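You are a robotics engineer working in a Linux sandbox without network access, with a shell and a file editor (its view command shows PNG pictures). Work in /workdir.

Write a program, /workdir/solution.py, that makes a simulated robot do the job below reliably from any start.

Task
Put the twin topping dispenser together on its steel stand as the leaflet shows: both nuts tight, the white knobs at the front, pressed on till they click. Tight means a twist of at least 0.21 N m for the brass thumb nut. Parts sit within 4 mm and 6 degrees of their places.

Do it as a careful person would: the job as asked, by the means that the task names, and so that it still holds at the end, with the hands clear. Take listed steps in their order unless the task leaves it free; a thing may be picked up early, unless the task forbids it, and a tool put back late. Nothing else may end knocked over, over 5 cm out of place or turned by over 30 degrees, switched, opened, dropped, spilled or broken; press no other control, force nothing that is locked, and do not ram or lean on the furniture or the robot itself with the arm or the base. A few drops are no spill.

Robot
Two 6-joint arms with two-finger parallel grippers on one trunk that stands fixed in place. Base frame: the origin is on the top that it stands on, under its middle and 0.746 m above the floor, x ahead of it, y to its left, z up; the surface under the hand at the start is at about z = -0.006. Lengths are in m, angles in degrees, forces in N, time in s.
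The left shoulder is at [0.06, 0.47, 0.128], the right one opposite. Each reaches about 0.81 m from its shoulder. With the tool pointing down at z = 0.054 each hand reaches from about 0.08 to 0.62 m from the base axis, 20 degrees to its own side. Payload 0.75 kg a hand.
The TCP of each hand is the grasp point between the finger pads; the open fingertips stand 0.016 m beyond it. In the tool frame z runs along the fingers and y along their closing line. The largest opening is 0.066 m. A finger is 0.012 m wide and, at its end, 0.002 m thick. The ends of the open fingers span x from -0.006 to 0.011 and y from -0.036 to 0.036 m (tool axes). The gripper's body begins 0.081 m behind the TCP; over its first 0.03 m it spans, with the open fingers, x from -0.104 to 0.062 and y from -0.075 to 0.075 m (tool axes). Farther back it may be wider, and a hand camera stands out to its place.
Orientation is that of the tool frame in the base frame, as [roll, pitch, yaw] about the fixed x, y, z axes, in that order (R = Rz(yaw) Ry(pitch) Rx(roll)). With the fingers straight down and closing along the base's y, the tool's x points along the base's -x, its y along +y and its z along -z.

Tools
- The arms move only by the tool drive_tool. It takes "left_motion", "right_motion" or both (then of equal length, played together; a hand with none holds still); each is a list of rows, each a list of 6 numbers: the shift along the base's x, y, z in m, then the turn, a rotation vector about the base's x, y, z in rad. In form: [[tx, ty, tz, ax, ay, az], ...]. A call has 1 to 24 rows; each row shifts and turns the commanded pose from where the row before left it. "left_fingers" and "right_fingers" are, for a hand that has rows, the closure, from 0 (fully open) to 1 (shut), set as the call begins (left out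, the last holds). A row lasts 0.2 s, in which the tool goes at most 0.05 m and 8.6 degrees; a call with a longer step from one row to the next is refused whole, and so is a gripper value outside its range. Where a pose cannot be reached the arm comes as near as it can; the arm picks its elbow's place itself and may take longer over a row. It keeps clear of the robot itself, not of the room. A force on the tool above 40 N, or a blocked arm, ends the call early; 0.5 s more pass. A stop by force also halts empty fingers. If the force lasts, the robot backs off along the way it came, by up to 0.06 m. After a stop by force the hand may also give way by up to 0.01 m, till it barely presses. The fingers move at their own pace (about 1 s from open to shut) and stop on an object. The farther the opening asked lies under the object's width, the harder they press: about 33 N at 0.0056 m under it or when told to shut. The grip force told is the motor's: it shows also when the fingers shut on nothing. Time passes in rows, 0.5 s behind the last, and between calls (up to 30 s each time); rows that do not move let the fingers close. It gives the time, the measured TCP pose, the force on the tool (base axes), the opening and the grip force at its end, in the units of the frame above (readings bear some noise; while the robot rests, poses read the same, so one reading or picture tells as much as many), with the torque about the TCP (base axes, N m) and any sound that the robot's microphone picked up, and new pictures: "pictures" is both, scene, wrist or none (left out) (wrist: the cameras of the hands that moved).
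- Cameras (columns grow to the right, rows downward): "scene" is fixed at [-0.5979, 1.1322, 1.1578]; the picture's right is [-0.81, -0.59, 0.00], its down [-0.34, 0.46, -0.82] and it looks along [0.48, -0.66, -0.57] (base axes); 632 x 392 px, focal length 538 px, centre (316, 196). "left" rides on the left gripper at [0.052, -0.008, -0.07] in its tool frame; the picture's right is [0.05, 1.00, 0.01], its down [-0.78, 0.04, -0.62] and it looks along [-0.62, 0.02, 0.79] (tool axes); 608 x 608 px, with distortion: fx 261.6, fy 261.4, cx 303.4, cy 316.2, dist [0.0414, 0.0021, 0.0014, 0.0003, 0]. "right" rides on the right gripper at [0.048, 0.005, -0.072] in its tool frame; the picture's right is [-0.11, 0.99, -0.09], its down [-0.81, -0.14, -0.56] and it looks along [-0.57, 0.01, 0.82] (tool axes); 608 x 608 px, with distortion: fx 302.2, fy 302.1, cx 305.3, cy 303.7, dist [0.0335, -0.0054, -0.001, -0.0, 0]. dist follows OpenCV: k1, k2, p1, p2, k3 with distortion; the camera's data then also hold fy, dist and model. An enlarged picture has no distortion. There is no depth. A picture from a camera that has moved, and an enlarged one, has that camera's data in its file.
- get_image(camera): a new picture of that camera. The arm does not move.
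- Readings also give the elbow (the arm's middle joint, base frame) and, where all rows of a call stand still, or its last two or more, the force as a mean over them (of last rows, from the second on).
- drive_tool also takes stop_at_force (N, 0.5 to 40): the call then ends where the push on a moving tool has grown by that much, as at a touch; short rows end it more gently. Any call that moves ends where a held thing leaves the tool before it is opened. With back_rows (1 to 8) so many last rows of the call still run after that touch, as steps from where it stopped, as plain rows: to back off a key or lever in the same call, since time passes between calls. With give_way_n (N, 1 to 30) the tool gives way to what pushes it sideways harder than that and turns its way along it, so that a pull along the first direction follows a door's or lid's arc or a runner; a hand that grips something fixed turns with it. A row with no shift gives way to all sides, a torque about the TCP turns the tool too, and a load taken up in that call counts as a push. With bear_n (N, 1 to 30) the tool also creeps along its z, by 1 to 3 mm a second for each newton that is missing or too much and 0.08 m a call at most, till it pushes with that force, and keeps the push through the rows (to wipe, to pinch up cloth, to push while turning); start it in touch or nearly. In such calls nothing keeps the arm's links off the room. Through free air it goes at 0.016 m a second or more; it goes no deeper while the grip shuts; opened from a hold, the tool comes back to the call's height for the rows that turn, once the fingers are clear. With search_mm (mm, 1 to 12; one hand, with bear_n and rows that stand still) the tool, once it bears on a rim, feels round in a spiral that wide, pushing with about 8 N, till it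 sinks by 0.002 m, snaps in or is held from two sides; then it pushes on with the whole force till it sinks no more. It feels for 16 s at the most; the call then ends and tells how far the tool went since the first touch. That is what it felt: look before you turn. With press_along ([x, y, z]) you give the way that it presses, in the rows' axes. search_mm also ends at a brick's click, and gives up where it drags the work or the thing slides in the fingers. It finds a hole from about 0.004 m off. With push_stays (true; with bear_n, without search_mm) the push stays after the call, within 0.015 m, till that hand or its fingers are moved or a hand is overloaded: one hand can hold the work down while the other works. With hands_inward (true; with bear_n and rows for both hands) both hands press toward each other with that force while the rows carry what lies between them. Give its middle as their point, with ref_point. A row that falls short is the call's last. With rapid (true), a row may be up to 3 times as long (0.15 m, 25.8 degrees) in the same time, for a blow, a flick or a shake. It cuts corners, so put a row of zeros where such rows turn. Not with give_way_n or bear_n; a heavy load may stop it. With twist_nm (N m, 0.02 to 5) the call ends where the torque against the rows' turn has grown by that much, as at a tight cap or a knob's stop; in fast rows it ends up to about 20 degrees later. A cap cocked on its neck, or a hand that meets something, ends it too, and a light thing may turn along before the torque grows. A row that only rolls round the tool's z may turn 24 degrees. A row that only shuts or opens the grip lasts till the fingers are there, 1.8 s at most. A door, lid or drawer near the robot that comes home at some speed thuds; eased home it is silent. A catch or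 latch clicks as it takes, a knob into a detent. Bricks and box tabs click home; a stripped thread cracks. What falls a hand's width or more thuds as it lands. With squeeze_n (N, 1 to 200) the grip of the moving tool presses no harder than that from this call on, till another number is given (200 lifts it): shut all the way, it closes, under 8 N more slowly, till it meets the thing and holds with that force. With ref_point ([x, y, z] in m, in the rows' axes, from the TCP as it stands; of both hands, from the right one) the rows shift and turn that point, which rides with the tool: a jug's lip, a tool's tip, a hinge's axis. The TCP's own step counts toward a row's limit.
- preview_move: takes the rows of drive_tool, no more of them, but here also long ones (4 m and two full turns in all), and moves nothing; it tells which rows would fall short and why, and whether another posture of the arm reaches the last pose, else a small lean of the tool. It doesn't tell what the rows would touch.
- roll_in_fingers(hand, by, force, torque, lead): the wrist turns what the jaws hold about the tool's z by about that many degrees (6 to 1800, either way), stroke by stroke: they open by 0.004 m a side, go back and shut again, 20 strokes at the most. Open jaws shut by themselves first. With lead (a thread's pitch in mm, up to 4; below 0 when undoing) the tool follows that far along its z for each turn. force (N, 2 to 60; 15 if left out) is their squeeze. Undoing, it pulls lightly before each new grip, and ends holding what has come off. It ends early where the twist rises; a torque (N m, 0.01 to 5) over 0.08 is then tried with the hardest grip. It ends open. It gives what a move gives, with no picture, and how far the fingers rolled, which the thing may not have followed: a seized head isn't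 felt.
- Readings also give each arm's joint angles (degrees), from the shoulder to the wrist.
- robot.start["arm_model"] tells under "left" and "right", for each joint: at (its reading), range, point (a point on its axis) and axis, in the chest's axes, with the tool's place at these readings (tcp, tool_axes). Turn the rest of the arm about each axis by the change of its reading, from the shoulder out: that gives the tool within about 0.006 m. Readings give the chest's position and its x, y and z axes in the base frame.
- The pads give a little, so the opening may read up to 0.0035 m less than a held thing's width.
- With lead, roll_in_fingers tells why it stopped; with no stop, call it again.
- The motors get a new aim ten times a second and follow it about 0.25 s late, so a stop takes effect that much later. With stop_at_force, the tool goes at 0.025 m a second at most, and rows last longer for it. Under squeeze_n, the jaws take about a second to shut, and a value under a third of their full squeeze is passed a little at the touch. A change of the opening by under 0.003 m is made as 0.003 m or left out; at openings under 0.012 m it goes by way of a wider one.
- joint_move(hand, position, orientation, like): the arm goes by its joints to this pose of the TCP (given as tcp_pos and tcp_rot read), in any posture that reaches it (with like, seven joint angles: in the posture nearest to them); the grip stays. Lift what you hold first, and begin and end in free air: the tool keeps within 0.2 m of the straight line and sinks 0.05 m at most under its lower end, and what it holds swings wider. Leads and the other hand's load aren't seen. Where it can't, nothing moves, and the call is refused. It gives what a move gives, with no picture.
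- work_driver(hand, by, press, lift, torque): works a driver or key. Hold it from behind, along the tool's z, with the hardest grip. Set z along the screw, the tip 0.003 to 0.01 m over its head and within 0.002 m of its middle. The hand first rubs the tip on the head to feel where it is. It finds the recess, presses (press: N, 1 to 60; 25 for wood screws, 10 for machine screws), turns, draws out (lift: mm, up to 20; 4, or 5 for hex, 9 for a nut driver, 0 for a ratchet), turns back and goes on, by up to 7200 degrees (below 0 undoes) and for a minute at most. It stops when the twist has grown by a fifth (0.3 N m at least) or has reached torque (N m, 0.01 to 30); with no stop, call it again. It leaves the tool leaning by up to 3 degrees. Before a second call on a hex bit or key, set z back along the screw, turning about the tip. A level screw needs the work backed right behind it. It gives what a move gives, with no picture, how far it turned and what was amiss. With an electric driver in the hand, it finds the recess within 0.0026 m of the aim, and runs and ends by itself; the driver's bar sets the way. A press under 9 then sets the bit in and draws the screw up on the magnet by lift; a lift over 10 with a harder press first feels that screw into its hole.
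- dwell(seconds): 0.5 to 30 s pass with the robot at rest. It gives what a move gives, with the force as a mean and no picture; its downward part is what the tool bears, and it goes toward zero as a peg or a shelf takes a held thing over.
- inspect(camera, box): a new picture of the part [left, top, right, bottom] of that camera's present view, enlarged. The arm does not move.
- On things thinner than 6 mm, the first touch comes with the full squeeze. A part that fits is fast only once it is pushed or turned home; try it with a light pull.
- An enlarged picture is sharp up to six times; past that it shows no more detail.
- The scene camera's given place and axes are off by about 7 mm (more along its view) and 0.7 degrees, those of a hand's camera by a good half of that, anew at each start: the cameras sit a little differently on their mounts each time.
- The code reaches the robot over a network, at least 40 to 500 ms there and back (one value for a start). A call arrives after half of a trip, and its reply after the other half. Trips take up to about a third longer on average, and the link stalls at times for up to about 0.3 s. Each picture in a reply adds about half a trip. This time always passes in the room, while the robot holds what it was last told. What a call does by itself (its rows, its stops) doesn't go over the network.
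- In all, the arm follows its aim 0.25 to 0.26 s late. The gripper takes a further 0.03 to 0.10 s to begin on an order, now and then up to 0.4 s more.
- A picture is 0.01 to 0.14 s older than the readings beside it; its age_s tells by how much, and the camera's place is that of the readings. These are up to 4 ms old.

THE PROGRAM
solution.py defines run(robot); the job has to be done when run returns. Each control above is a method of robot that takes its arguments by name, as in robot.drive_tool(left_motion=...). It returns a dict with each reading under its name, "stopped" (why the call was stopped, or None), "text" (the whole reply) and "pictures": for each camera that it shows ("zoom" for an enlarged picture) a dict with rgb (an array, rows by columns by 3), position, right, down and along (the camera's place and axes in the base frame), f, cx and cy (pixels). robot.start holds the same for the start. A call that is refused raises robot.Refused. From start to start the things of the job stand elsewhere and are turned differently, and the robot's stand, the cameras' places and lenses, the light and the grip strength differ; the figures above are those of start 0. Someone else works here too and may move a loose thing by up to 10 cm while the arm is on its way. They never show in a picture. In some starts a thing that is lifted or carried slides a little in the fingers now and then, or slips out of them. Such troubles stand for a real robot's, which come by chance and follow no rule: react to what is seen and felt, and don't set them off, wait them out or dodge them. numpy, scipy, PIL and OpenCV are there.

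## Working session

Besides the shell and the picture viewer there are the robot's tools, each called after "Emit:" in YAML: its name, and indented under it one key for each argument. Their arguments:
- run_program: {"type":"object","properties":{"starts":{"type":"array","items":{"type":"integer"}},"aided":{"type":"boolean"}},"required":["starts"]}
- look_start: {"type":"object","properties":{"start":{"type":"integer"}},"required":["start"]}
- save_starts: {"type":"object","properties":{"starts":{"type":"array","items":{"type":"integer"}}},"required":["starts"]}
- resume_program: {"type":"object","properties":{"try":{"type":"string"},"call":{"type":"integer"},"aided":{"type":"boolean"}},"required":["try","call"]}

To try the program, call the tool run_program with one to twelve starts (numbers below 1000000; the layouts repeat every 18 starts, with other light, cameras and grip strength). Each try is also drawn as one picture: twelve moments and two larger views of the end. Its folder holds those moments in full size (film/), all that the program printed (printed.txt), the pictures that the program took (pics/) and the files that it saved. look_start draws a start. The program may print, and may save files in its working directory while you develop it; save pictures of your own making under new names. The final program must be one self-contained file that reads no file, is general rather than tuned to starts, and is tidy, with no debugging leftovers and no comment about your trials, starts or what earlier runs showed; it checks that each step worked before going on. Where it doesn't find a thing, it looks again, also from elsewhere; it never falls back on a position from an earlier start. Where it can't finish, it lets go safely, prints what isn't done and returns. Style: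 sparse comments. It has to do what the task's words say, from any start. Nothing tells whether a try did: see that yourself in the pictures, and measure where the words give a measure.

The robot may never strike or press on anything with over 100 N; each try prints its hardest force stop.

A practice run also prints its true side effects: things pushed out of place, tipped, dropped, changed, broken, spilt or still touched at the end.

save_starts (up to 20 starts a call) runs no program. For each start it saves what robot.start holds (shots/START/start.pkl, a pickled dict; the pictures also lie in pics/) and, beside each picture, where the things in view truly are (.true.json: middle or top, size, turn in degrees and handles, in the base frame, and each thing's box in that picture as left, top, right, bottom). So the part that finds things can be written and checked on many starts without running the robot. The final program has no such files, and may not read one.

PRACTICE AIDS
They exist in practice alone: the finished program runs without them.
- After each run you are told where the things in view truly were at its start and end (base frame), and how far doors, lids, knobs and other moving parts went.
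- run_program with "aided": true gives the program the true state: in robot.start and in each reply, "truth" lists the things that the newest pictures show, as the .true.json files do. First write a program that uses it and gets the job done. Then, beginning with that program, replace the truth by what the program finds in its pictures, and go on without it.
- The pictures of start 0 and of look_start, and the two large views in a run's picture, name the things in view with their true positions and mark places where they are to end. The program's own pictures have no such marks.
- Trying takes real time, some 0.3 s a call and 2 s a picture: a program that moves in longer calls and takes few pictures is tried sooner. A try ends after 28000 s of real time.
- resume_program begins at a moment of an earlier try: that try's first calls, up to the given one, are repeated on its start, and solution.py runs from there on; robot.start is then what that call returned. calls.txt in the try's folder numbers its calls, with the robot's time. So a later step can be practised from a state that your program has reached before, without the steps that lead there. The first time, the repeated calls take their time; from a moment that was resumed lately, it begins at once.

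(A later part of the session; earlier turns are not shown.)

Emit:
run_program:
  starts: [0,1,4,5,7,8]

```text
start 0: the program ran to its end; ended at 1593 s after 716 calls; force stops 0; side effects: topping knob1 is still touched; picture: runs/033_start0/film.png
truly, at the start (base frame, m): spill dish middle [0.198, -0.482, 0.005], turned -87.0 degrees; dispenser bridge middle [0.199, -0.047, 0.009], turned 95.0 degrees; topping chute middle [0.219, 0.401, 0.023], turned -151.0 degrees; paddle wheel middle [0.246, 0.307, 0.016], turned -50.0 degrees; topping hopper middle [0.464, 0.275, 0.061], turned -59.0 degrees; hopper lid middle [0.421, 0.395, 0.009], turned 61.0 degrees; topping chute middle [0.201, -0.253, 0.023], turned 165.0 degrees; paddle wheel middle [0.437, -0.245, 0.016], turned -74.0 degrees; topping hopper middle [0.549, 0.019, 0.061], turned -171.0 degrees; hopper lid middle [0.424, -0.492, 0.009], turned -27.0 degrees; brass thumb nut middle [0.196, 0.168, 0.002], turned -92.0 degrees; paddle knob middle [0.133, 0.293, 0.018], turned -130.0 degrees; brass thumb nut middle [0.342, -0.26, 0.002], turned -88.0 degrees; paddle knob middle [0.091, 0.229, 0.017], turned 55.0 degrees; knob rest middle [0.114, 0.259, -0.001], turned -119.0 degrees
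truly, at the end (base frame, m): spill dish middle [0.359, -0.045, 0.019], turned 95.0 degrees; dispenser bridge middle [0.359, -0.048, 0.111], turned 95.0 degrees; topping chute middle [0.355, 0.007, 0.119], turned -85.0 degrees; paddle wheel middle [0.249, 0.011, 0.185], turned -42.0 degrees; topping hopper middle [0.271, -0.444, 0.042], turned -12.0 degrees; hopper lid middle [0.421, 0.395, 0.009], turned 61.0 degrees; topping chute middle [0.363, -0.102, 0.119], turned -85.0 degrees; paddle wheel middle [0.351, -0.103, 0.146], turned 95.0 degrees; topping hopper middle [0.223, -0.306, 0.026], turned -114.0 degrees; hopper lid middle [0.424, -0.492, 0.009], turned -27.0 degrees; brass thumb nut middle [0.349, 0.087, 0.124], turned -87.0 degrees; paddle knob middle [0.133, 0.293, 0.018], turned -130.0 degrees; brass thumb nut middle [0.371, -0.181, 0.124], turned -41.0 degrees; paddle knob middle [0.241, -0.002, 0.151], turned -93.0 degrees; bridge rest middle [0.197, -0.054, -0.001], turned -86.0 degrees; dispenser stand middle [0.36, -0.047, 0.061], turned -85.0 degrees
654 FAILED a knob does not sit right
712 FAILED a knob does not click
716 FAILED there is no room to put a knob down
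716 FAILED there is no room to put a knob down
716 FAILED there is no room to put a knob down
716 FAILED there is no room to put a knob down
716 FAILED there is no room to put a knob down
716 FAILED there is no room to put a knob down
716 ERROR most recent call last):
  File "solution.py", line 2003, in run
    job.assemble(); log('DONE')
    ~~~~~~~~~~~~^^
  File "solution.py", line 1909, in assemble
    raise Failed(f"too many tries with a {kinds[0]}")
<run_path>.Failed: too many tries with a knob

start 1: the program ran to its end; ended at 1859 s after 901 calls; force stops 0; side effects: none; picture: runs/033_start1/film.png
truly, at the start (base frame, m): spill dish middle [0.148, -0.291, 0.0], turned -80.0 degrees; dispenser bridge middle [0.261, 0.046, 0.006], turned 99.0 degrees; topping chute middle [0.033, 0.266, 0.017], turned -104.0 degrees; paddle wheel middle [0.356, 0.422, 0.01], turned -71.0 degrees; topping hopper middle [0.559, 0.331, 0.053], turned -73.0 degrees; hopper lid middle [0.544, 0.131, 0.004], turned 153.0 degrees; topping chute middle [0.491, -0.177, 0.017], turned 124.0 degrees; paddle wheel middle [0.327, -0.232, 0.01], turned -55.0 degrees; topping hopper middle [0.522, -0.327, 0.053], turned 134.0 degrees; hopper lid middle [0.502, -0.041, 0.004], turned 15.0 degrees; brass thumb nut middle [0.293, 0.282, -0.002], turned -86.0 degrees; paddle knob middle [0.238, 0.445, 0.012], turned -88.0 degrees; brass thumb nut middle [0.144, 0.001, -0.002], turned -12.0 degrees; paddle knob middle [0.244, 0.372, 0.012], turned 92.0 degrees; dispenser stand middle [0.374, 0.061, 0.053], turned -85.0 degrees; bridge rest middle [0.249, 0.049, -0.004], turned -85.0 degrees
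truly, at the end (base frame, m): spill dish middle [0.374, 0.06, 0.013], turned 95.0 degrees; dispenser bridge middle [0.374, 0.061, 0.1], turned 95.0 degrees; topping chute middle [0.369, 0.111, 0.107], turned -85.0 degrees; topping hopper middle [0.369, 0.111, 0.187], turned -85.0 degrees; hopper lid middle [0.369, 0.111, 0.256], turned 95.0 degrees; topping chute middle [0.378, 0.01, 0.107], turned -85.0 degrees; topping hopper middle [0.378, 0.01, 0.187], turned 95.0 degrees; hopper lid middle [0.378, 0.01, 0.256], turned -85.0 degrees; paddle knob middle [0.334, 0.007, 0.132], turned -86.0 degrees; brass thumb nut middle [0.386, -0.065, 0.112], turned -77.0 degrees; paddle knob middle [0.325, 0.108, 0.132], turned -85.0 degrees; knob rest middle [0.241, 0.408, -0.005], turned -85.0 degrees; wooden n letter middle [0.341, -0.789, 0.033], turned -85.0 degrees; wooden r letter middle [0.432, -0.781, 0.033], turned 95.0 degrees
827 FAILED a lid does not sit right
901 DONE

start 4: the program ran to its end; ended at 2207 s after 944 calls; force stops 0; side effects: topping knob rest tipped; picture: runs/033_start4/film.png
truly, at the start (base frame, m): spill dish middle [0.11, -0.31, 0.007], turned -41.0 degrees; dispenser bridge middle [0.267, 0.078, 0.014], turned 94.0 degrees; topping chute middle [0.496, 0.39, 0.024], turned -133.0 degrees; paddle wheel middle [0.41, 0.451, 0.017], turned -93.0 degrees; topping hopper middle [0.515, 0.515, 0.06], turned 93.0 degrees; hopper lid middle [0.291, 0.543, 0.011], turned 9.0 degrees; topping chute middle [0.291, -0.347, 0.024], turned 23.0 degrees; paddle wheel middle [0.338, -0.254, 0.017], turned -87.0 degrees; topping hopper middle [0.491, -0.214, 0.06], turned -44.0 degrees; hopper lid middle [0.476, -0.351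, 0.011], turned -67.0 degrees; brass thumb nut middle [0.267, 0.306, 0.005], turned -77.0 degrees; paddle knob middle [0.191, 0.313, 0.019], turned -33.0 degrees; brass thumb nut middle [0.246, -0.107, 0.005], turned 99.0 degrees; paddle knob middle [0.152, 0.254, 0.019], turned -33.0 degrees; dispenser stand middle [0.385, 0.073, 0.06], turned -90.0 degrees; bridge rest middle [0.267, 0.078, 0.003], turned -86.0 degrees
truly, at the end (base frame, m): spill dish middle [0.385, 0.072, 0.02], turned 91.0 degrees; dispenser bridge middle [0.384, 0.074, 0.107], turned 91.0 degrees; topping chute middle [0.383, 0.125, 0.114], turned 91.0 degrees; paddle wheel middle [0.373, 0.125, 0.14], turned -91.0 degrees; topping hopper middle [0.741, 0.067, 0.027], turned 35.0 degrees; hopper lid middle [0.084, 0.134, 0.011], turned 2.0 degrees; topping chute middle [0.385, 0.024, 0.114], turned -89.0 degrees; paddle wheel middle [0.376, 0.023, 0.14], turned 91.0 degrees; topping hopper middle [0.49, -0.301, 0.044], turned 43.0 degrees; hopper lid middle [0.47, -0.361, 0.011], turned -69.0 degrees; brass thumb nut middle [0.384, 0.2, 0.119], turned -100.0 degrees; paddle knob middle [0.472, -0.471, 0.015], turned 69.0 degrees; brass thumb nut middle [0.386, -0.053, 0.119], turned 79.0 degrees; paddle knob middle [0.402, -0.456, 0.015], turned 57.0 degrees; bridge rest middle [0.252, 0.079, 0.003], turned -79.0 degrees; knob rest middle [0.441, -0.447, 0.021], turned 164.0 degrees
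564 FAILED a knob slipped out of the fingers
589 FAILED a knob has been moved
615 FAILED a knob was not gripped
639 FAILED a knob was not gripped
675 FAILED a knob was not gripped
724 FAILED a knob was not gripped
757 FAILED a knob has been moved
925 FAILED a knob does not go onto its shaft
944 FAILED a lid slipped out of the fingers
944 ERROR most recent call last):
  File "solution.py", line 2003, in run
    job.assemble(); log('DONE')
    ~~~~~~~~~~~~^^
  File "solution.py", line 1909, in assemble
    raise Failed(f"too many tries with a {kinds[0]}")
<run_path>.Failed: too many tries with a knob

start 5: the program ran to its end; ended at 1798 s after 768 calls; force stops 0; side effects: none; picture: runs/033_start5/film.png
truly, at the start (base frame, m): spill dish middle [0.077, -0.305, 0.009], turned 161.0 degrees; dispenser bridge middle [0.133, 0.01, 0.016], turned 90.0 degrees; topping chute middle [0.252, 0.461, 0.026], turned 161.0 degrees; paddle wheel middle [0.294, 0.321, 0.019], turned -71.0 degrees; topping hopper middle [0.49, 0.115, 0.061], turned -109.0 degrees; hopper lid middle [0.448, 0.307, 0.013], turned -100.0 degrees; topping chute middle [0.121, -0.232, 0.026], turned -127.0 degrees; paddle wheel middle [0.219, -0.322, 0.019], turned -100.0 degrees; topping hopper middle [0.262, -0.186, 0.061], turned -83.0 degrees; hopper lid middle [0.37, -0.249, 0.013], turned -123.0 degrees; brass thumb nut middle [0.189, 0.259, 0.008], turned -111.0 degrees; paddle knob middle [0.136, 0.292, 0.022], turned 104.0 degrees; brass thumb nut middle [0.193, -0.121, 0.008], turned -93.0 degrees; paddle knob middle [0.135, 0.218, 0.021], turned 97.0 degrees; dispenser stand middle [0.308, 0.039, 0.061], turned -85.0 degrees; bridge rest middle [0.141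, 0.02, 0.006], turned -93.0 degrees
truly, at the end (base frame, m): spill dish middle [0.308, 0.04, 0.022], turned 94.0 degrees; dispenser bridge middle [0.308, 0.039, 0.106], turned 95.0 degrees; topping chute middle [0.304, 0.087, 0.113], turned 94.0 degrees; topping hopper middle [0.304, 0.087, 0.19], turned -86.0 degrees; hopper lid middle [0.305, 0.087, 0.256], turned -86.0 degrees; topping chute middle [0.312, -0.01, 0.113], turned -85.0 degrees; topping hopper middle [0.313, -0.01, 0.19], turned -85.0 degrees; hopper lid middle [0.313, -0.01, 0.256], turned -85.0 degrees; brass thumb nut middle [0.299, 0.16, 0.117], turned -120.0 degrees; paddle knob middle [0.27, -0.015, 0.137], turned -84.0 degrees; paddle knob middle [0.259, 0.082, 0.137], turned -85.0 degrees; leaflet middle [0.574, -0.292, 0.13], turned -91.0 degrees; knob rest middle [0.135, 0.254, 0.004], turned -91.0 degrees; wooden g letter middle [0.339, -0.808, 0.037], turned -91.0 degrees; wooden r letter middle [0.26, -0.807, 0.037], turned 89.0 degrees
99 FAILED a bridge slipped out of the fingers
158 FAILED a nut has been moved
768 DONE

start 7: the program ran to its end; ended at 1465 s after 705 calls; force stops 0; side effects: none; picture: runs/033_start7/film.png
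truly, at the start (base frame, m): spill dish middle [0.024, -0.271, 0.004], turned 44.0 degrees; dispenser bridge middle [0.246, 0.01, 0.01], turned 81.0 degrees; topping chute middle [0.5, 0.011, 0.021], turned -13.0 degrees; paddle wheel middle [0.431, 0.188, 0.014], turned -54.0 degrees; topping hopper middle [0.597, 0.253, 0.056], turned 164.0 degrees; hopper lid middle [0.47, 0.319, 0.008], turned -82.0 degrees; topping chute middle [0.536, -0.125, 0.021], turned 122.0 degrees; paddle wheel middle [0.32, -0.394, 0.014], turned -74.0 degrees; topping hopper middle [0.324, -0.267, 0.056], turned -26.0 degrees; hopper lid middle [0.351, -0.546, 0.008], turned -28.0 degrees; brass thumb nut middle [0.133, 0.161, 0.002], turned -44.0 degrees; paddle knob middle [0.216, 0.358, 0.016], turned 73.0 degrees; brass thumb nut middle [0.23, -0.187, 0.002], turned -175.0 degrees; paddle knob middle [0.196, 0.292, 0.016], turned 64.0 degrees; knob rest middle [0.206, 0.325, -0.001], turned -107.0 degrees; leaflet middle [0.59, -0.427, 0.13], turned -92.0 degrees
truly, at the end (base frame, m): spill dish middle [0.365, -0.055, 0.017], turned 87.0 degrees; dispenser bridge middle [0.364, -0.056, 0.102], turned 87.0 degrees; topping chute middle [0.366, -0.006, 0.109], turned -93.0 degrees; topping hopper middle [0.366, -0.006, 0.188], turned 87.0 degrees; hopper lid middle [0.366, -0.006, 0.257], turned -93.0 degrees; topping chute middle [0.361, -0.106, 0.109], turned 87.0 degrees; topping hopper middle [0.361, -0.107, 0.188], turned -92.0 degrees; hopper lid middle [0.361, -0.107, 0.257], turned 88.0 degrees; brass thumb nut middle [0.371, 0.069, 0.114], turned 24.0 degrees; paddle knob middle [0.323, -0.004, 0.134], turned -93.0 degrees; brass thumb nut middle [0.359, -0.18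, 0.114], turned 123.0 degrees; paddle knob middle [0.317, -0.104, 0.134], turned -92.0 degrees; knob rest middle [0.205, 0.325, -0.001], turned -107.0 degrees; leaflet middle [0.59, -0.427, 0.13], turned -92.0 degrees
705 DONE

start 8: the program ran to its end; ended at 1834 s after 765 calls; force stops 0; side effects: topping hopper1 is still touched; picture: runs/033_start8/film.png
truly, at the start (base frame, m): spill dish middle [0.374, -0.499, 0.009], turned -89.0 degrees; dispenser bridge middle [0.293, -0.072, 0.015], turned 99.0 degrees; topping chute middle [0.24, 0.351, 0.026], turned 84.0 degrees; paddle wheel middle [0.308, 0.256, 0.019], turned -53.0 degrees; topping hopper middle [0.573, -0.034, 0.061], turned 140.0 degrees; hopper lid middle [0.531, 0.117, 0.013], turned 72.0 degrees; topping chute middle [0.369, -0.259, 0.026], turned -167.0 degrees; paddle wheel middle [0.324, -0.367, 0.019], turned -72.0 degrees; topping hopper middle [0.5, -0.333, 0.061], turned -105.0 degrees; hopper lid middle [0.548, -0.51, 0.013], turned 173.0 degrees; paddle knob middle [0.138, 0.207, 0.021], turned 103.0 degrees; brass thumb nut middle [0.227, -0.296, 0.007], turned -28.0 degrees; paddle knob middle [0.147, 0.14, 0.021], turned 98.0 degrees; bridge rest middle [0.285, -0.09, 0.005], turned -84.0 degrees; knob rest middle [0.143, 0.174, 0.004], turned -82.0 degrees
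truly, at the end (base frame, m): spill dish middle [0.391, -0.048, 0.022], turned 94.0 degrees; dispenser bridge middle [0.392, -0.047, 0.107], turned 94.0 degrees; topping chute middle [0.389, 0.002, 0.114], turned -86.0 degrees; paddle wheel middle [0.38, 0.002, 0.138], turned -86.0 degrees; topping hopper middle [0.395, -0.097, 0.192], turned 94.0 degrees; hopper lid middle [0.531, 0.117, 0.013], turned 72.0 degrees; topping chute middle [0.395, -0.097, 0.114], turned -86.0 degrees; paddle wheel middle [0.385, -0.098, 0.138], turned -86.0 degrees; topping hopper middle [0.452, -0.327, 0.095], turned -31.0 degrees; hopper lid middle [0.548, -0.51, 0.013], turned 173.0 degrees; brass thumb nut middle [0.383, 0.074, 0.118], turned 92.0 degrees; paddle knob middle [0.138, 0.207, 0.021], turned 103.0 degrees; brass thumb nut middle [0.399, -0.171, 0.118], turned 137.0 degrees; paddle knob middle [0.147, 0.14, 0.021], turned 98.0 degrees; leaflet middle [0.688, -0.371, 0.132], turned -84.0 degrees; dispenser stand middle [0.391, -0.048, 0.061], turned -86.0 degrees
644 FAILED the right arm has no free way
662 FAILED the right arm has no free way
682 FAILED the right arm has no free way
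700 FAILED the right arm has no free way
718 FAILED the right arm has no free way
733 FAILED the right arm has no free way
747 FAILED the right arm has no free way
765 FAILED the right arm has no free way
765 ERROR st recent call last):
  File "solution.py", line 2003, in run
    job.assemble(); log('DONE')
    ~~~~~~~~~~~~^^
  File "solution.py", line 1909, in assemble
    raise Failed(f"too many tries with a {kinds[0]}")
<run_path>.Failed: too many tries with a hopper
```

```bash
cd /workdir; grep -n "== knob" runs/033_start0/log.txt | head -2; awk '$1>=590 && $1<=660' runs/033_start0/log.txt | cut -c1-260 | head -90
```

```text
241:593 == knob 1 left 0 lean 40 0.0369 [-74.0, 13.0, 109.0, 84.0, 35.0, 19.0]
245:598 == knob 1 left 0 lean 40 0.0369 [-74.0, 13.0, 109.0, 84.0, 35.0, 19.0]
593 seated [-0.5 0.3 -0.1 | 0.2 -0.1 0.2] 0.627
593 checkpoint 1802 s cpu 118 MB 506
593 == knob 1 left 0 lean 40 0.0369 [-74.0, 13.0, 109.0, 84.0, 35.0, 19.0]
598 look [2.6 -1.5 1.2 | -0.0 -0.0 0.5] 0.564
598 bore 0.571 -1
598 checkpoint 1816 s cpu 119 MB 506
598 == knob 1 left 0 lean 40 0.0369 [-74.0, 13.0, 109.0, 84.0, 35.0, 19.0]
602 look [-0.9 0.5 -0.4 | -0.0 -0.0 -0.5] 0.696
602 bore 0.366 1
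605 look [0.9 -0.7 0.6 | 0.0 0.0 -0.1] 0.717
608 trim 2 [-0.6 -0.1 -0.1] [0.2 0.6 -0.7 | 0.1 -0.3 -0.3]
612 trim 3 [-0.0 -0.4 -0.0] [-0.3 0.6 -0.5 | 0.0 -0.1 -0.1]
613 width 0.035 0.0369 [-0.3 0.7 -0.6 | 0.1 -0.2 -0.2]
615 held [-0.2 0.5 0.2 | 0.0 0.0 -0.3] 0.704
625 measure [-0.3 -1.1 -0.5 | -0.0 0.2 0.0] [-0.7 -0.2 0.2 | -0.1 0.1 0.3] [0.71, 0.74, 0.65, 0.63, 0.62, 0.57]
629 slide 1.5 [-7.3 1.1 1.9]
630 slide 1.5 [-1.0 -0.6 2.7]
633 measure [0.0 0.4 -0.4 | 0.0 -0.4 0.2] [1.2 0.1 0.8 | -0.1 0.9 1.0] [0.72, 0.72, 0.27, 0.26]
633 on [-45.1 0.5 52.2]
639 trim 1 [-0.7 0.1 0.0] [-0.4 0.4 -0.8 | -0.1 0.2 0.1]
642 trim 2 [-0.3 -0.5 -0.0] [-0.3 -0.0 -1.8 | -0.3 -0.0 -0.1]
643 width 0.0595 0.0601 [-0.6 0.2 -2.0 | -0.5 -0.3 0.1]
644 push 12 15.1 [-12.9, 0.9, -0.5] [-47.7 0.8 54.8] False
646 push 16 15.1 [-15.3, -2.0, 1.4] [-47.2 0.5 55.2] False
648   > drive_tool heard: snap | stopped in row 4 (left hand): the arm was blocked; the commanded pose is now the measured one
648 push 19 15.1 [-0.5, 3.4, -1.1] [-47.4 1.5 54.3] True
654 seated [1.0 3.0 2.0 | -0.9 1.7 -0.1] 0.688
654 FAILED a knob does not sit right
654 checkpoint 2028 s cpu 128 MB 506
654 == knob 1 right 0 lean 60 0.0369 [83.0, 32.0, 80.0, -67.0, 78.0, 83.0]
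659 look [-0.1 -0.4 -0.2 | 0.0 -0.0 0.1] 0.641
```

View /workdir/runs/033_start0/film.png

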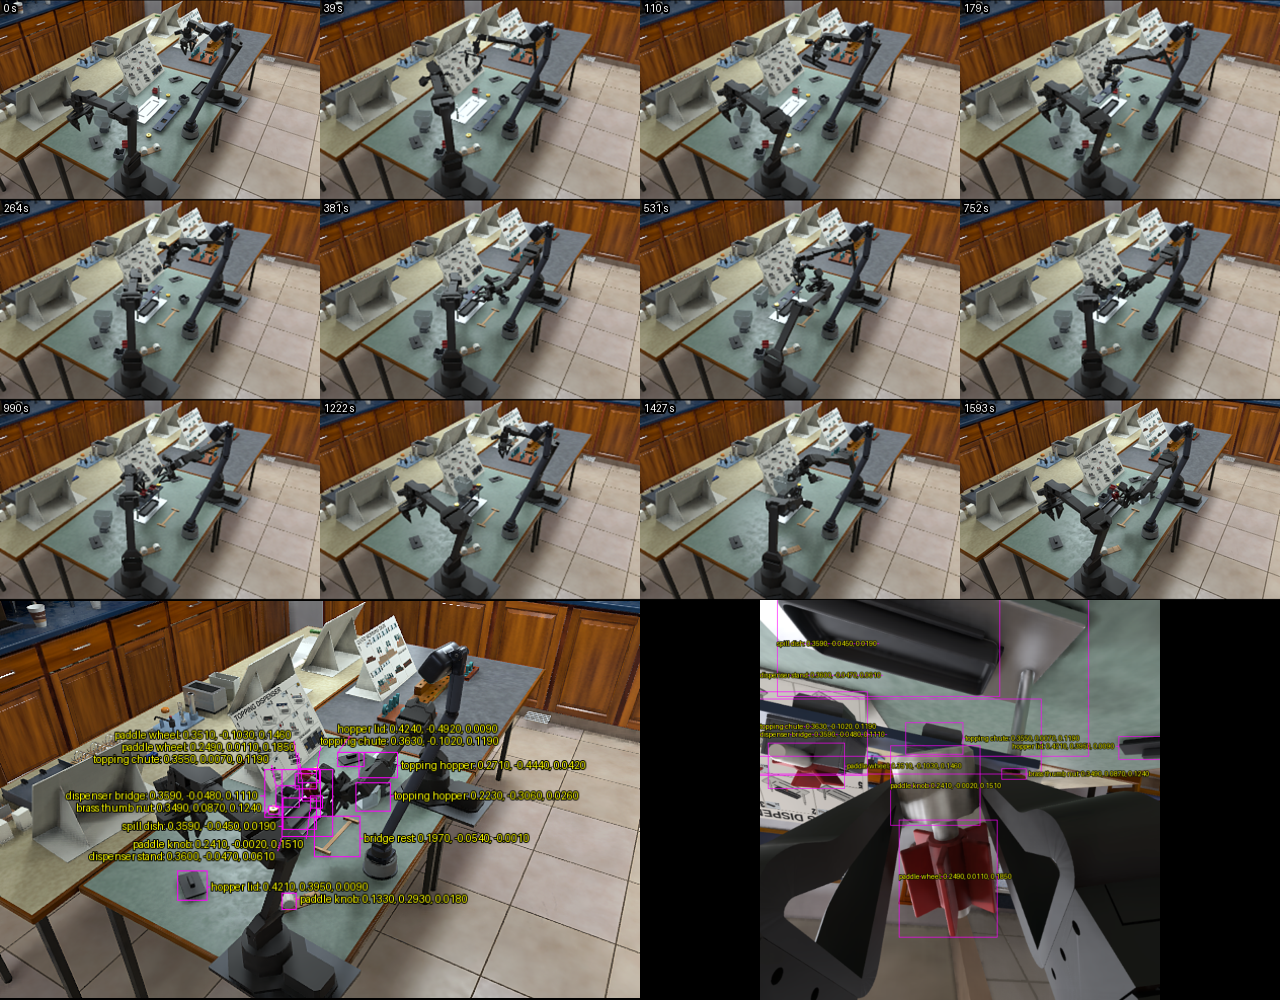

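View /workdir/runs/033_start0/v654_seated.jpg

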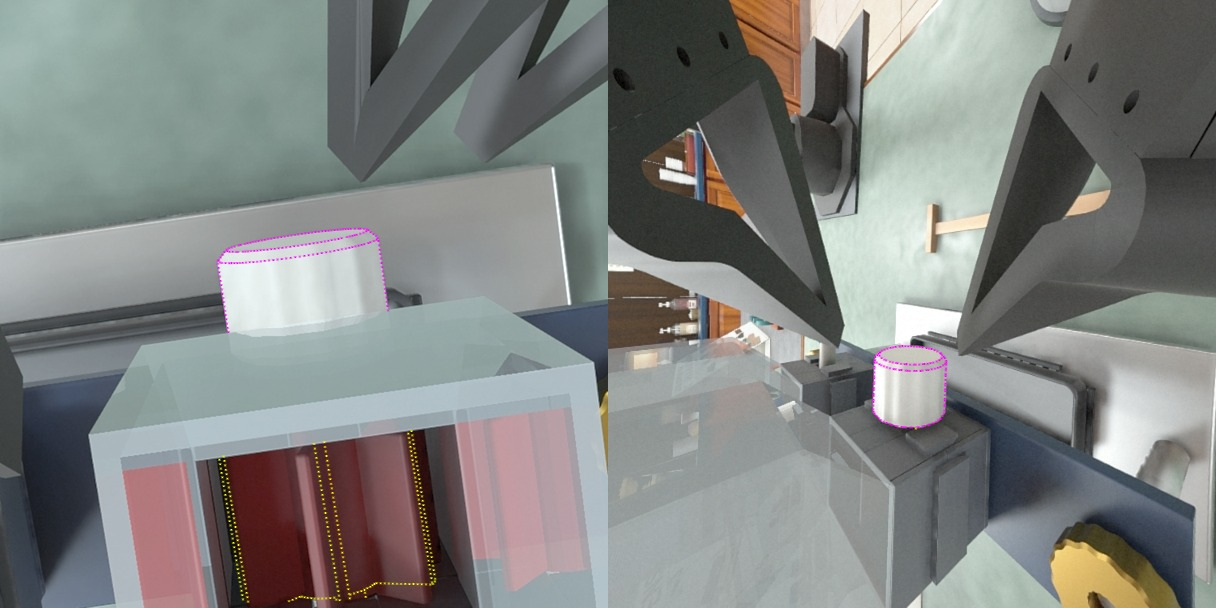

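```bash
cd /workdir && for s in 0 1 4 5 7 8; do echo "--- $s"; grep -E "== |seated|FAILED" runs/033_start$s/log.txt | awk '{ if ($2=="==") {printf "\n%s %s %s %s %s l%s ", $1,$3,$4,substr($5,1,1),$6,$8} else {printf "%s ", $0} }' | cut -c1-140; echo; done
```

```text
--- 0

35 dish 0 r 0 l0 71 seated [-1.0 1.1 -1.3 | -0.1 -0.1 0.1] 0.688 
71 bridge 0 r 0 l10 108 seated [-0.4 -1.3 -0.9 | 0.0 0.1 0.2] 0.785 
108 nut 1 l 0 l0 170 seated [-0.1 0.0 -0.3 | 0.0 -1.0 0.0] 0.671 
170 nut -1 r 1 l30 
190 nut -1 r 0 l0 253 seated [0.3 -0.6 -0.8 | 0.2 -0.4 -0.0] 0.63 
253 chute -1 r 0 l0 295 seated [-0.9 -0.9 0.2 | 0.1 0.9 0.1] 0.721 
295 chute 1 l 0 l40 338 seated [-1.0 -0.1 0.3 | 0.1 0.9 0.3] 0.732 
338 wheel -1 r 0 l10 406 seated [-1.0 -0.9 0.0 | 15.2 0.0 0.2] 0.67 
406 wheel 1 l 0 l10 445 seated [-0.2 0.5 1.4 | -32.9 -2.1 0.9] 0.389 
445 hopper 1 l 0 l50 525 seated [-0.3 -0.9 -0.1 | -0.4 0.1 0.1] 0.657 
525 hopper -1 l 1 l0 
547 hopper -1 r 0 l40 593 seated [-0.5 0.3 -0.1 | 0.2 -0.1 0.2] 0.627 
593 knob 1 l 0 l40 
598 knob 1 l 0 l40 654 seated [1.0 3.0 2.0 | -0.9 1.7 -0.1] 0.688 654 FAILED a knob does not sit right 
654 knob 1 r 0 l60 712 FAILED a knob does not click 716 FAILED there is no room to put a knob down 716 FAILED there is no room to put a knob

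--- 1

35 dish 0 r 0 l20 70 seated [-0.5 -0.8 -1.4 | 0.2 -0.2 0.2] 0.62 
70 bridge 0 l 0 l10 111 seated [-0.0 -0.1 -1.0 | 0.0 0.1 -0.5] 0.794 
111 nut 1 l 0 l1.21e-06 187 seated [-0.6 -0.1 -0.0 | 0.1 -0.7 0.0] 0.693 
187 nut -1 r 0 l0 272 seated [-0.5 -1.3 -0.5 | -0.4 0.4 0.0] 0.669 
272 chute 1 l 0 l0 316 seated [0.3 0.1 0.4 | 0.3 0.0 0.2] 0.727 
316 chute -1 r 0 l20 374 seated [0.2 0.3 0.7 | -0.0 -0.2 -0.6] 0.747 
374 wheel 1 l 0 l10 411 seated [-1.5 0.7 -0.2 | -15.5 0.3 0.1] 0.728 
411 wheel -1 r 0 l10 447 seated [-1.7 -0.6 -0.1 | 14.6 0.3 0.1] 0.728 
447 hopper 1 l 0 l20 483 seated [-1.1 -0.0 -0.2 | -0.3 0.3 -0.1] 0.726 
483 hopper -1 r 0 l40 586 seated [-0.8 0.3 -0.3 | 0.2 0.8 0.3] 0.686 
586 knob 1 l 0 l50 630 seated [1.0 -0.1 0.1 | -2.3 -0.2 0.3] 0.714 
630 knob -1 l 1 l30 
651 knob -1 r 0 l40 708 seated [0.9 0.6 -1.1 | 3.8 -0.5 -1.7] 0.68 
708 lid 1 l 0 l20 750 seated [-0.5 -0.6 0.1 | -0.6 0.2 0.2] 0.693 
750 lid -1 r 0 l50 827 seated [0.7 4.3 0.2 | 1.0 1.4 -0.9] 0.394 827 FAILED a lid does not sit right 
827 lid -1 l 0 l40 898 seated [0.6 0.6 -0.2 | -0.4 0.0 0.1] 0.728 

--- 4

35 dish 0 r 1 l40 
53 dish 0 l 0 l0 90 seated [-0.1 -0.8 -0.7 | 0.2 0.0 0.4] 0.678 
90 bridge 0 l 0 l10 128 seated [-0.8 1.0 -0.6 | -0.1 0.3 -0.1] 0.791 
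128 nut 1 l 0 l0 208 seated [-0.0 -0.6 -0.1 | -0.5 -0.8 0.0] 0.615 
208 nut -1 r 0 l0 292 seated [-0.3 -1.3 -0.4 | -0.1 0.7 0.0] 0.679 
292 chute 1 l 0 l10 339 seated [0.2 -0.0 0.5 | -0.0 -0.1 -0.1] 0.734 
339 chute -1 r 0 l30 379 seated [-0.4 -0.1 0.5 | 0.0 -0.0 0.0] 0.729 
379 wheel 1 l 0 l10 417 seated [0.8 0.0 -0.2 | -14.5 0.1 -0.2] 0.675 
417 wheel -1 r 0 l10 454 seated [-1.1 -1.2 -0.5 | 31.8 0.6 -0.7] 0.597 
454 hopper 1 l 0 l20 487 seated [-1.1 0.0 -0.3 | -0.1 0.4 -0.2] 0.676 
487 hopper -1 r 0 l70 529 seated [-1.3 0.9 -0.1 | 0.4 0.4 -0.3] 0.649 
529 knob 1 l 0 l50 564 FAILED a knob slipped out of the fingers 
587 room knob k left l100.0 589 FAILED a knob has been moved 
600 room knob k right l100.0 615 FAILED a knob was not gripped 
626 room knob k right l100.0 639 FAILED a knob was not gripped 
650 room knob k right l-180.0 675 FAILED a knob was not gripped 
688 room knob k right l100.0 
711 room knob k right l-180.0 724 FAILED a knob was not gripped 
738 room knob k right l100.0 
755 room knob k right l100.0 757 FAILED a knob has been moved 
771 room knob k right l-180.0 
795 room knob l left l140.0 
813 room knob l left l140.0 
830 room knob l left l140.0 
846 knob -1 r 0 l40 925 FAILED a knob does not go onto its shaft 
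936 room knob l left l140.0 944 FAILED a lid slipped out of the fingers 

--- 5

35 dish 0 r 1 l30 
54 dish 0 r 0 l10 90 seated [-0.0 1.1 -1.0 | -0.1 -0.2 -0.3] 0.681 
90 bridge 0 l 0 l10 99 FAILED a bridge slipped out of the fingers 
110 bridge 0 l 0 l10 155 seated [-0.7 -0.1 -0.9 | -0.1 0.3 -0.1] 0.78 
155 nut 1 l 0 l0 158 FAILED a nut has been moved 
169 nut 1 l 0 l0 227 seated [-0.4 0.1 -0.6 | 0.3 -0.0 0.0] 0.635 
227 nut -1 r 1 l30 
247 nut -1 r 0 l0 322 seated [-0.5 -1.2 -0.4 | 0.0 0.3 0.0] 0.678 
322 chute 1 l 0 l0 367 seated [-0.0 0.6 0.2 | -0.1 0.2 -0.1] 0.716 
367 chute -1 r 0 l10 410 seated [-0.8 -0.2 0.3 | 0.3 0.9 -0.1] 0.732 
410 wheel 1 l 0 l10 449 seated [0.5 -0.6 -0.2 | -14.5 0.1 -0.2] 0.706 
449 wheel -1 r 0 l0 485 seated [-0.2 0.2 -0.1 | 15.0 0.2 0.0] 0.688 
485 hopper 1 l 0 l20 526 seated [-1.1 -0.2 0.3 | -0.0 -0.4 0.6] 0.649 
526 hopper -1 r 0 l30 588 seated [-0.9 0.5 -0.0 | 0.4 0.4 0.1] 0.659 
588 knob 1 l 0 l40 634 seated [-2.7 0.0 -0.1 | 0.1 -0.0 -0.7] 0.707 
634 knob -1 l 1 l40 
639 knob -1 l 0 l50 695 seated [-1.0 -0.6 0.9 | -0.9 0.0 1.8] 0.576 
695 lid 1 l 0 l20 732 seated [0.8 0.1 -0.1 | -0.5 0.1 0.2] 0.712 
732 lid -1 r 0 l40 764 seated [-1.5 -0.8 -0.3 | 0.2 -0.1 0.2] 0.78 

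--- 7

35 dish 0 r 0 l0 67 seated [0.8 0.2 -0.2 | -0.2 -0.6 -0.8] 0.621 
67 bridge 0 r 0 l10 110 seated [-0.7 -1.2 -0.6 | 0.2 0.2 0.0] 0.822 
110 nut -1 r 0 l0 184 seated [-0.3 -1.3 -0.1 | -0.3 0.1 -0.0] 0.681 
184 nut 1 l 0 l0 267 seated [-0.3 0.0 -0.9 | 0.5 -0.1 0.0] 0.672 
267 chute -1 r 0 l20 323 seated [-0.6 -0.9 0.4 | -0.1 -0.0 -0.1] 0.757 
323 chute 1 r 0 l30 365 seated [-0.9 -1.1 0.7 | -0.0 0.1 -0.0] 0.74 
365 wheel 1 l 0 l10 401 seated [1.1 -0.5 -0.3 | -14.8 -0.1 0.2] 0.661 
401 wheel -1 r 0 l20 439 seated [0.2 0.2 0.3 | 19.3 -0.7 1.2] 0.617 
439 hopper -1 r 0 l20 477 seated [-0.6 -0.0 -0.0 | 0.2 -0.1 0.2] 0.691 
477 hopper 1 l 0 l30 510 seated [-0.3 0.2 -0.3 | -0.2 0.0 -0.4] 0.609 
510 knob 1 l 0 l50 559 seated [-0.9 1.0 1.3 | -1.7 -0.3 0.1] 0.632 
559 knob -1 l 1 l20 
578 knob -1 r 0 l40 627 seated [-1.8 0.1 0.1 | 1.2 0.2 -0.5] 0.686 
627 lid -1 r 0 l30 667 seated [-0.7 -1.6 -0.7 | 0.4 0.0 0.1] 0.789 
667 lid 1 l 0 l40 703 seated [0.9 -0.5 0.3 | -0.1 0.3 -0.3] 0.599 

--- 8

103 room hopper h right l-20.0 
122 dish 0 r 0 l10 159 seated [0.1 1.3 -1.0 | -0.2 -0.4 -0.3] 0.672 
159 bridge 0 r 0 l10 222 seated [0.2 -0.6 -1.3 | 0.1 0.1 0.1] 0.812 
222 nut 1 l 0 l0 321 seated [-0.2 0.0 -0.9 | 0.4 0.1 0.0] 0.669 
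321 nut -1 r 0 l0 385 seated [0.7 -0.9 -0.8 | 1.5 -1.1 -0.0] 0.672 
385 chute -1 r 0 l10 429 seated [0.2 -0.1 0.4 | -0.1 -0.0 -0.5] 0.762 
429 chute 1 l 0 l40 474 seated [0.8 -0.7 0.4 | -0.0 -0.1 -0.1] 0.747 
474 wheel -1 r 0 l0 512 seated [1.2 1.0 0.0 | 15.0 -0.0 0.1] 0.728 
512 wheel 1 l 0 l0 547 seated [0.5 1.1 0.2 | -34.4 -0.5 0.3] 0.542 
547 hopper -1 r 0 l30 629 seated [-1.5 0.7 0.1 | 0.5 0.5 0.4] 0.672 
629 hopper 1 r 0 l40 644 FAILED the right arm has no free way 
651 hopper 1 r 0 l40 662 FAILED the right arm has no free way 
668 hopper 1 r 0 l40 682 FAILED the right arm has no free way 
688 hopper 1 r 0 l40 700 FAILED the right arm has no free way 
706 hopper 1 r 0 l40 718 FAILED the right arm has no free way 
724 hopper 1 r 0 l40 733 FAILED the right arm has no free way 
739 hopper 1 r 0 l40 747 FAILED the right arm has no free way 
753 hopper 1 r 0 l40 765 FAILED the right arm has no free way 
```

```bash
cd /workdir && awk '$1>=529 && $1<=640' runs/033_start4/log.txt | grep -v "trim\|checkp" | cut -c1-260 | head -60; echo; awk '$1>=90 && $1<=115' runs/033_start5/log.txt | grep -v "trim\|checkp"| cut -c1-260; echo; grep -h "  >" runs/033_start*/log.txt | sed 's/^[0-9]* *> //' | sed 's/[0-9.]\+/N/g' | sort | uniq -c | sort -rn | cut -c1-250
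```

```text
529 seated [-1.3 0.9 -0.1 | 0.4 0.4 -0.3] 0.649
529 == knob 1 left 0 lean 50 0.0348 [-71.0, 5.0, 117.0, 66.0, 49.0, 58.0]
534 look [1.1 0.0 0.1 | -0.0 0.0 0.5] 0.691
534 bore 0.612 1
537 look [-1.6 -1.0 0.6 | 0.0 -0.0 -0.2] 0.675
544 width 0.033 0.0348 [0.4 -0.3 -0.5 | 0.2 0.2 0.1]
546 held [0.4 -0.5 -0.1 | -0.1 0.1 0.3] 0.754
555 measure [-0.2 -0.5 -3.6 | -0.1 0.5 4.2] [1.1 -0.2 0.1 | 0.1 -0.0 0.1] [0.27, 0.27, 0.17, 0.23, 0.39, 0.14]
561 slide 1.5 [-9.9 1.5 1.2]
562 slide 1.5 [-6.4 2.4 0.8]
563 slide 2 [-1.9 3.3 2.0]
564   > drive_tool heard: thud | stopped in row 4 (left hand): the held thing left the tool; the commanded pose is now the measured one
564 FAILED a knob slipped out of the fingers
579 search 4 []
587 search 4 [(array([0.3 , 0.17, 0.02]), 0.43159305253418206)]
587 == room knob knob left [120.0 100.0 13.1]
589 look [2.7 -6.1 0.0 | 0.0 0.0 1.4] 0.0118
589 FAILED a knob has been moved
600 search 4 [(array([0.29, 0.1 , 0.02]), 0.3609225558665353)]
600 == room knob knob right [120.0 100.0 13.1]
604 look [3.5 -5.9 -1.1 | 0.0 0.0 -5.4] 0.397
613 width 0.0079 0.0348 [-1.6 0.7 -1.8 | -0.3 0.2 -0.0]
615 FAILED a knob was not gripped
626 search 4 [(array([0.28, 0.13, 0.02]), 0.4146148048161617)]
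626 == room knob knob right [120.0 100.0 13.1]
630 look [-0.5 -0.7 -0.8 | -0.0 0.0 -1.0] 0.442
633   > drive_tool heard: thud
637 width 0.0389 0.0348 [-0.5 0.4 0.9 | 0.3 1.1 -0.4]
639 FAILED a knob was not gripped

90 seated [-0.0 1.1 -1.0 | -0.1 -0.2 -0.3] 0.681
90 == bridge 0 left 0 lean 10 0.0544 [-58.0, 23.0, 80.0, -7.0, 67.0, 29.0]
94 look [-0.3 0.3 -0.1 | -0.0 0.0 0.1] 0.694
98 width 0.0537 0.0544 [0.4 -0.4 0.8 | 0.0 -0.1 0.1]
99   > drive_tool stopped in row 7 (left hand): the held thing left the tool; the commanded pose is now the measured one
99 FAILED a bridge slipped out of the fingers
110 search 4 [(array([0.13, 0.01, 0.01]), 0.6463474492814201)]
110 == bridge 0 left 0 lean 10 0.0544 [-58.0, 23.0, 80.0, -7.0, 67.0, 29.0]
112 look [-0.6 -0.0 0.2 | -0.0 0.0 0.1] 0.679

     19 drive_tool stopped in row N (left hand): the torque grew by the amount asked; the commanded pose is now the measured one
     18 drive_tool stopped in row N (right hand): the torque grew by the amount asked; the commanded pose is now the measured one
      7 drive_tool stopped in row N (right hand): the arm was blocked; the commanded pose is now the measured one
      5 drive_tool right hand out of reach, approached as far as the arm can: row N (row N: joint N at its end (N is at the shoulder); short by N m and N degrees)
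      3 drive_tool left hand out of reach, approached as far as the arm can: row N (row N: the arm is stretched; short by N m and N degrees)
      3 drive_tool heard: snap | stopped in row N (left hand): the arm was blocked; the commanded pose is now the measured one
      3 drive_tool heard: snap
      2 drive_tool stopped in row N (left hand): the held thing left the tool; the commanded pose is now the measured one
      1 drive_tool stopped in row N (left hand): the arm was blocked; the commanded pose is now the measured one
      1 drive_tool right hand out of reach, approached as far as the arm can: row N (row N: the arm would meet the robot's body; short by N m and N degrees)
      1 drive_tool heard: thud, thud
      1 drive_tool heard: thud | stopped in row N (left hand): the held thing left the tool; the commanded pose is now the measured one
      1 drive_tool heard: thud
      1 drive_tool heard: snap | stopped in row N (right hand): the arm was blocked; the commanded pose is now the measured one
```

View /workdir/runs/033_start4/film.png

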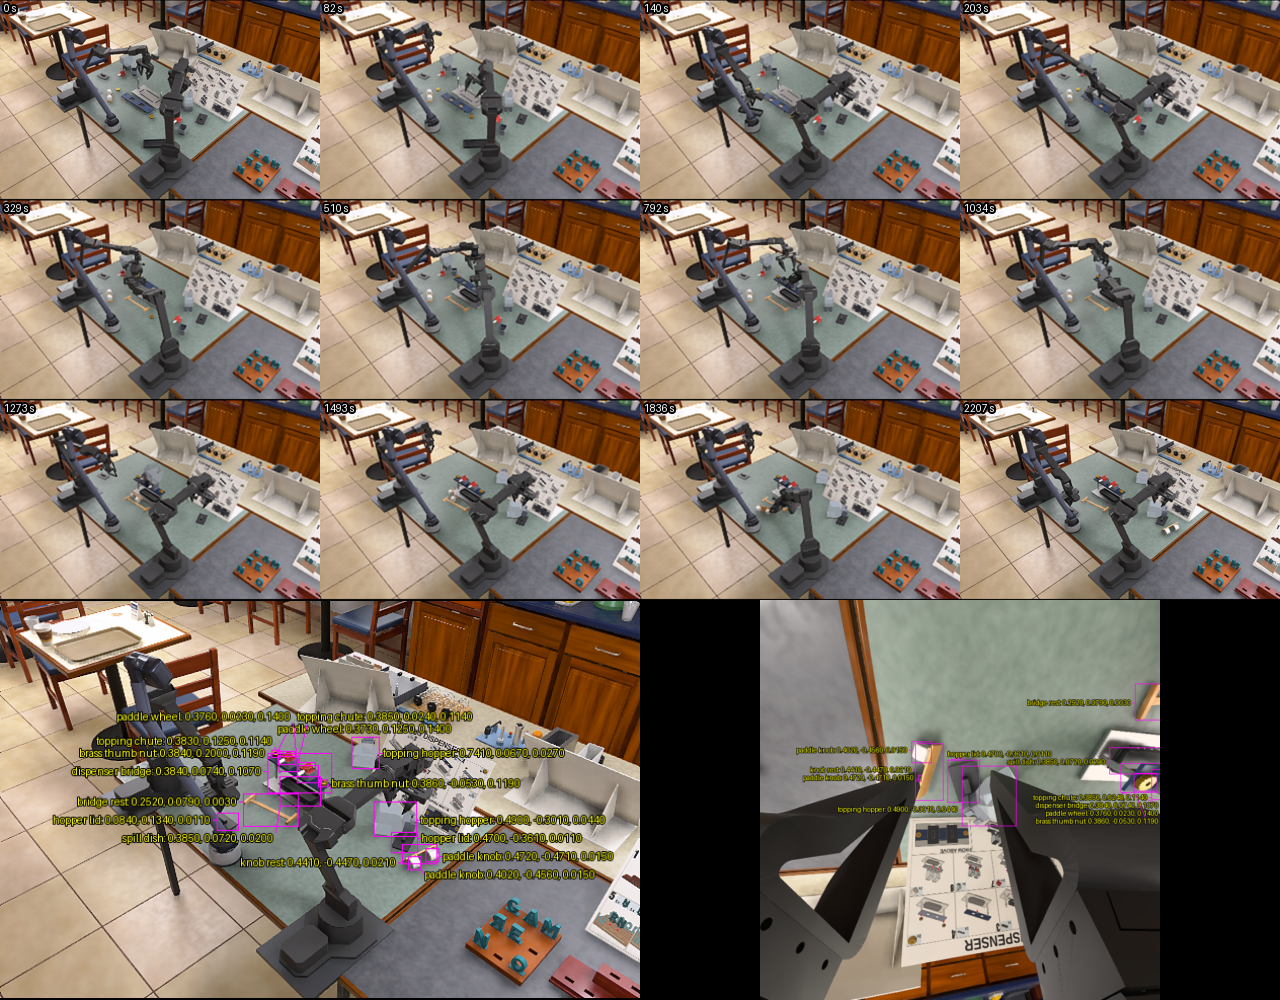

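```bash
cd /workdir && python3 - <<'E'
import cv2,numpy as np
a=cv2.imread('runs/033_start4/v546_held.jpg');b=cv2.imread('runs/033_start4/v555_measure.jpg')
cv2.imwrite('/tmp/m.png',np.vstack([b[:,:1216],np.hstack([a,b[:,1216:]])]))
E
awk '$2=="measure"||$2=="held"' runs/033_start{0,1,4,5,7,8}/log.txt | python3 -c "
import sys,re
for l in sys.stdin:
    v=[float(x) for x in re.findall(r'-?\d+\.\d',l.split(']')[0])]
    if max(map(abs,v[:3]))>2.2 or max(map(abs,v[3:]))>2: print(l.strip()[:200])
"
```

```text
45 held [-1.7 -0.1 -2.1 | -0.2 3.7 0.0] 0.608
58 measure [-1.2 2.4 1.0 | -0.3 3.0 -0.3] [-0.2 1.0 -0.0 | -0.0 0.0 -0.1] [0.67, 0.59, 0.61, 0.68, 0.69, 0.59, 0.66, 0.69, 0.71, 0.76]
132 measure [0.5 -0.1 -0.8 | -0.1 -2.1 -0.0] [-0.2 -0.2 0.0 | -0.0 -0.0 0.2] [0.65, 0.68, 0.54, 0.74]
350 held [0.8 0.8 1.0 | 2.3 -0.7 -0.6] 0.374
359 measure [-0.6 -5.1 0.9 | -12.8 0.3 0.3] [-1.0 0.9 0.1 | -0.0 0.1 -0.4] [0.7, 0.71, 0.65, 0.75, 0.72, 0.61]
427 measure [0.4 -2.2 4.1 | -9.7 -1.4 -0.4] [-0.1 0.6 0.2 | 0.1 -0.3 0.2] [0.71, 0.73, 0.63, 0.74, 0.7, 0.52]
674 measure [-2.5 -0.4 -1.1 | 0.9 -9.6 -3.8] [0.8 0.8 -0.3 | -0.1 -0.1 -0.2] [0.22, 0.38, 0.49, 0.18, 0.09, 0.0]
687 measure [3.3 -0.3 -0.7 | 0.4 -2.3 -1.8] [0.8 -1.1 -0.2 | -0.2 -0.1 -0.2] [0.31, 0.34, 0.05, 0.0]
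420 held [-2.6 2.7 2.4 | 5.4 3.7 -0.3] 0.528
428 measure [0.8 0.0 0.2 | 4.4 0.3 -0.2] [-0.9 -0.2 0.3 | -0.2 0.0 -0.1] [0.73, 0.71, 0.62, 0.75, 0.76, 0.66]
532 measure [-4.6 -1.6 -4.3 | -0.6 2.9 -0.2] [-0.6 0.4 -0.5 | -0.3 -0.0 -0.2] [0.71, 0.74, 0.79, 0.6, 0.68, 0.0]
610 measure [2.5 -0.7 -2.0 | 0.2 -1.5 0.6] [-0.5 0.3 -0.3 | -0.0 0.1 -0.2] [0.61, 0.74, 0.68, 0.68, 0.66, 0.61]
112 measure [-0.3 1.1 0.5 | 0.3 -2.2 -0.1] [-0.9 0.1 -0.0 | 0.0 0.0 0.2] [0.39, 0.67, 0.75, 0.7, 0.71, 0.26, 0.72, 0.54, 0.74, 0.66]
119 measure [0.3 -0.7 -0.5 | -0.5 2.1 0.2] [0.5 0.1 -0.0 | 0.0 0.0 -0.1] [0.88, 0.89, 0.74, 0.68, 0.78, 0.7]
357 measure [0.5 2.8 -2.7 | 3.8 0.1 -0.1] [-0.5 -0.2 0.1 | 0.1 -0.1 0.0] [0.66, 0.77, 0.7, 0.82, 0.81, 0.75]
473 measure [0.6 1.2 -4.3 | 0.5 -0.2 -0.1] [-0.3 1.0 0.5 | 0.3 -0.0 0.5] [0.78, 0.75, 0.55, 0.73, 0.71, 0.49]
555 measure [-0.2 -0.5 -3.6 | -0.1 0.5 4.2] [1.1 -0.2 0.1 | 0.1 -0.0 0.1] [0.27, 0.27, 0.17, 0.23, 0.39, 0.14]
749 held [-4.7 -0.4 -0.5 | -0.8 -0.7 -0.1] 0.538
788 held [0.9 1.3 1.4 | 0.5 0.3 -2.3] 0.27
791 held [-0.5 -0.6 0.2 | -1.0 1.8 -3.7] 0.377
868 measure [-2.2 1.8 0.1 | 0.0 1.0 3.0] [-0.3 0.9 -0.1 | 0.1 -0.1 0.5] [0.24, 0.2, 0.22, 0.12, 0.29, 0.02]
882 measure [-2.9 4.5 -0.4 | 0.2 2.4 -3.7] [0.2 0.7 -0.3 | 0.0 0.1 -0.5] [0.35, 0.29, 0.16, 0.03]
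890 measure [-1.2 -3.5 0.2 | -0.0 -1.2 -0.5] [0.3 -0.6 0.3 | 0.2 -0.0 -0.4] [0.36, 0.33, 0.32, 0.22, 0.27, 0.08]
903 measure [0.4 4.8 0.2 | -0.1 1.4 -1.3] [-0.4 0.2 -0.3 | 0.1 -0.1 0.2] [0.4, 0.15, 0.19, 0.01]
911 measure [-0.8 -5.0 -1.1 | 0.0 -0.3 -2.9] [0.4 1.1 0.3 | -0.2 0.0 -1.5] [0.33, 0.31, 0.14, 0.52, 0.57, 0.02]
86 measure [0.6 -0.1 0.6 | 0.6 -2.4 0.1] [0.1 -0.6 0.0 | -0.0 0.0 0.0] [0.67, 0.62, 0.72, 0.77, 0.63, 0.73]
187 measure [-0.1 -1.3 -0.6 | -3.4 0.8 -0.0] [0.6 0.3 0.0 | -0.0 -0.0 0.1] [0.68, 0.66, 0.66, 0.54, 0.52, 0.73]
193 measure [0.2 1.3 0.3 | 3.2 -0.7 -0.0] [-0.1 -0.0 0.0 | 0.0 -0.0 -0.1] [0.66, 0.67, 0.42, 0.72]
421 held [-1.0 3.4 2.5 | 6.3 2.5 -0.5] 0.628
430 measure [-0.1 1.2 -0.6 | 3.9 0.5 0.8] [-1.1 0.4 0.1 | 0.2 0.1 -0.0] [0.72, 0.7, 0.61, 0.77, 0.71, 0.57]
660 measure [3.0 -1.0 -3.2 | 0.3 -2.4 1.4] [0.1 0.1 -0.2 | 0.0 -0.0 -0.1] [0.69, 0.75, 0.6, 0.63, 0.64, 0.57]
670 measure [0.2 -1.4 -2.0 | 0.2 -0.6 2.7] [0.7 0.1 0.2 | -0.3 0.2 -0.8] [0.78, 0.56, 0.43, 0.09]
375 held [-0.5 0.5 1.1 | 2.3 1.7 -0.3] 0.618
397 measure [0.5 -0.2 -0.2 | 3.4 0.2 -0.2] [0.2 -0.2 -0.1 | 0.1 0.0 -0.0] [0.61, 0.52, 0.76, 0.71]
431 measure [-0.7 -0.8 -0.1 | -5.4 0.9 -1.0] [-0.2 -0.3 0.1 | -0.2 -0.0 0.0] [0.69, 0.51, 0.77, 0.6]
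435 measure [0.2 0.7 0.3 | 5.3 -1.0 1.3] [0.3 0.1 0.1 | 0.0 0.1 0.9] [0.72, 0.61, 0.75, 0.65]
679 held [2.4 -1.9 0.2 | -0.1 -0.1 0.4] 0.755
606 measure [-5.7 0.1 0.2 | 0.2 3.3 0.1] [-0.5 -0.9 -0.1 | 0.0 0.2 0.1] [0.79, 0.78, 0.7, 0.44, 0.63, 0.0]
```

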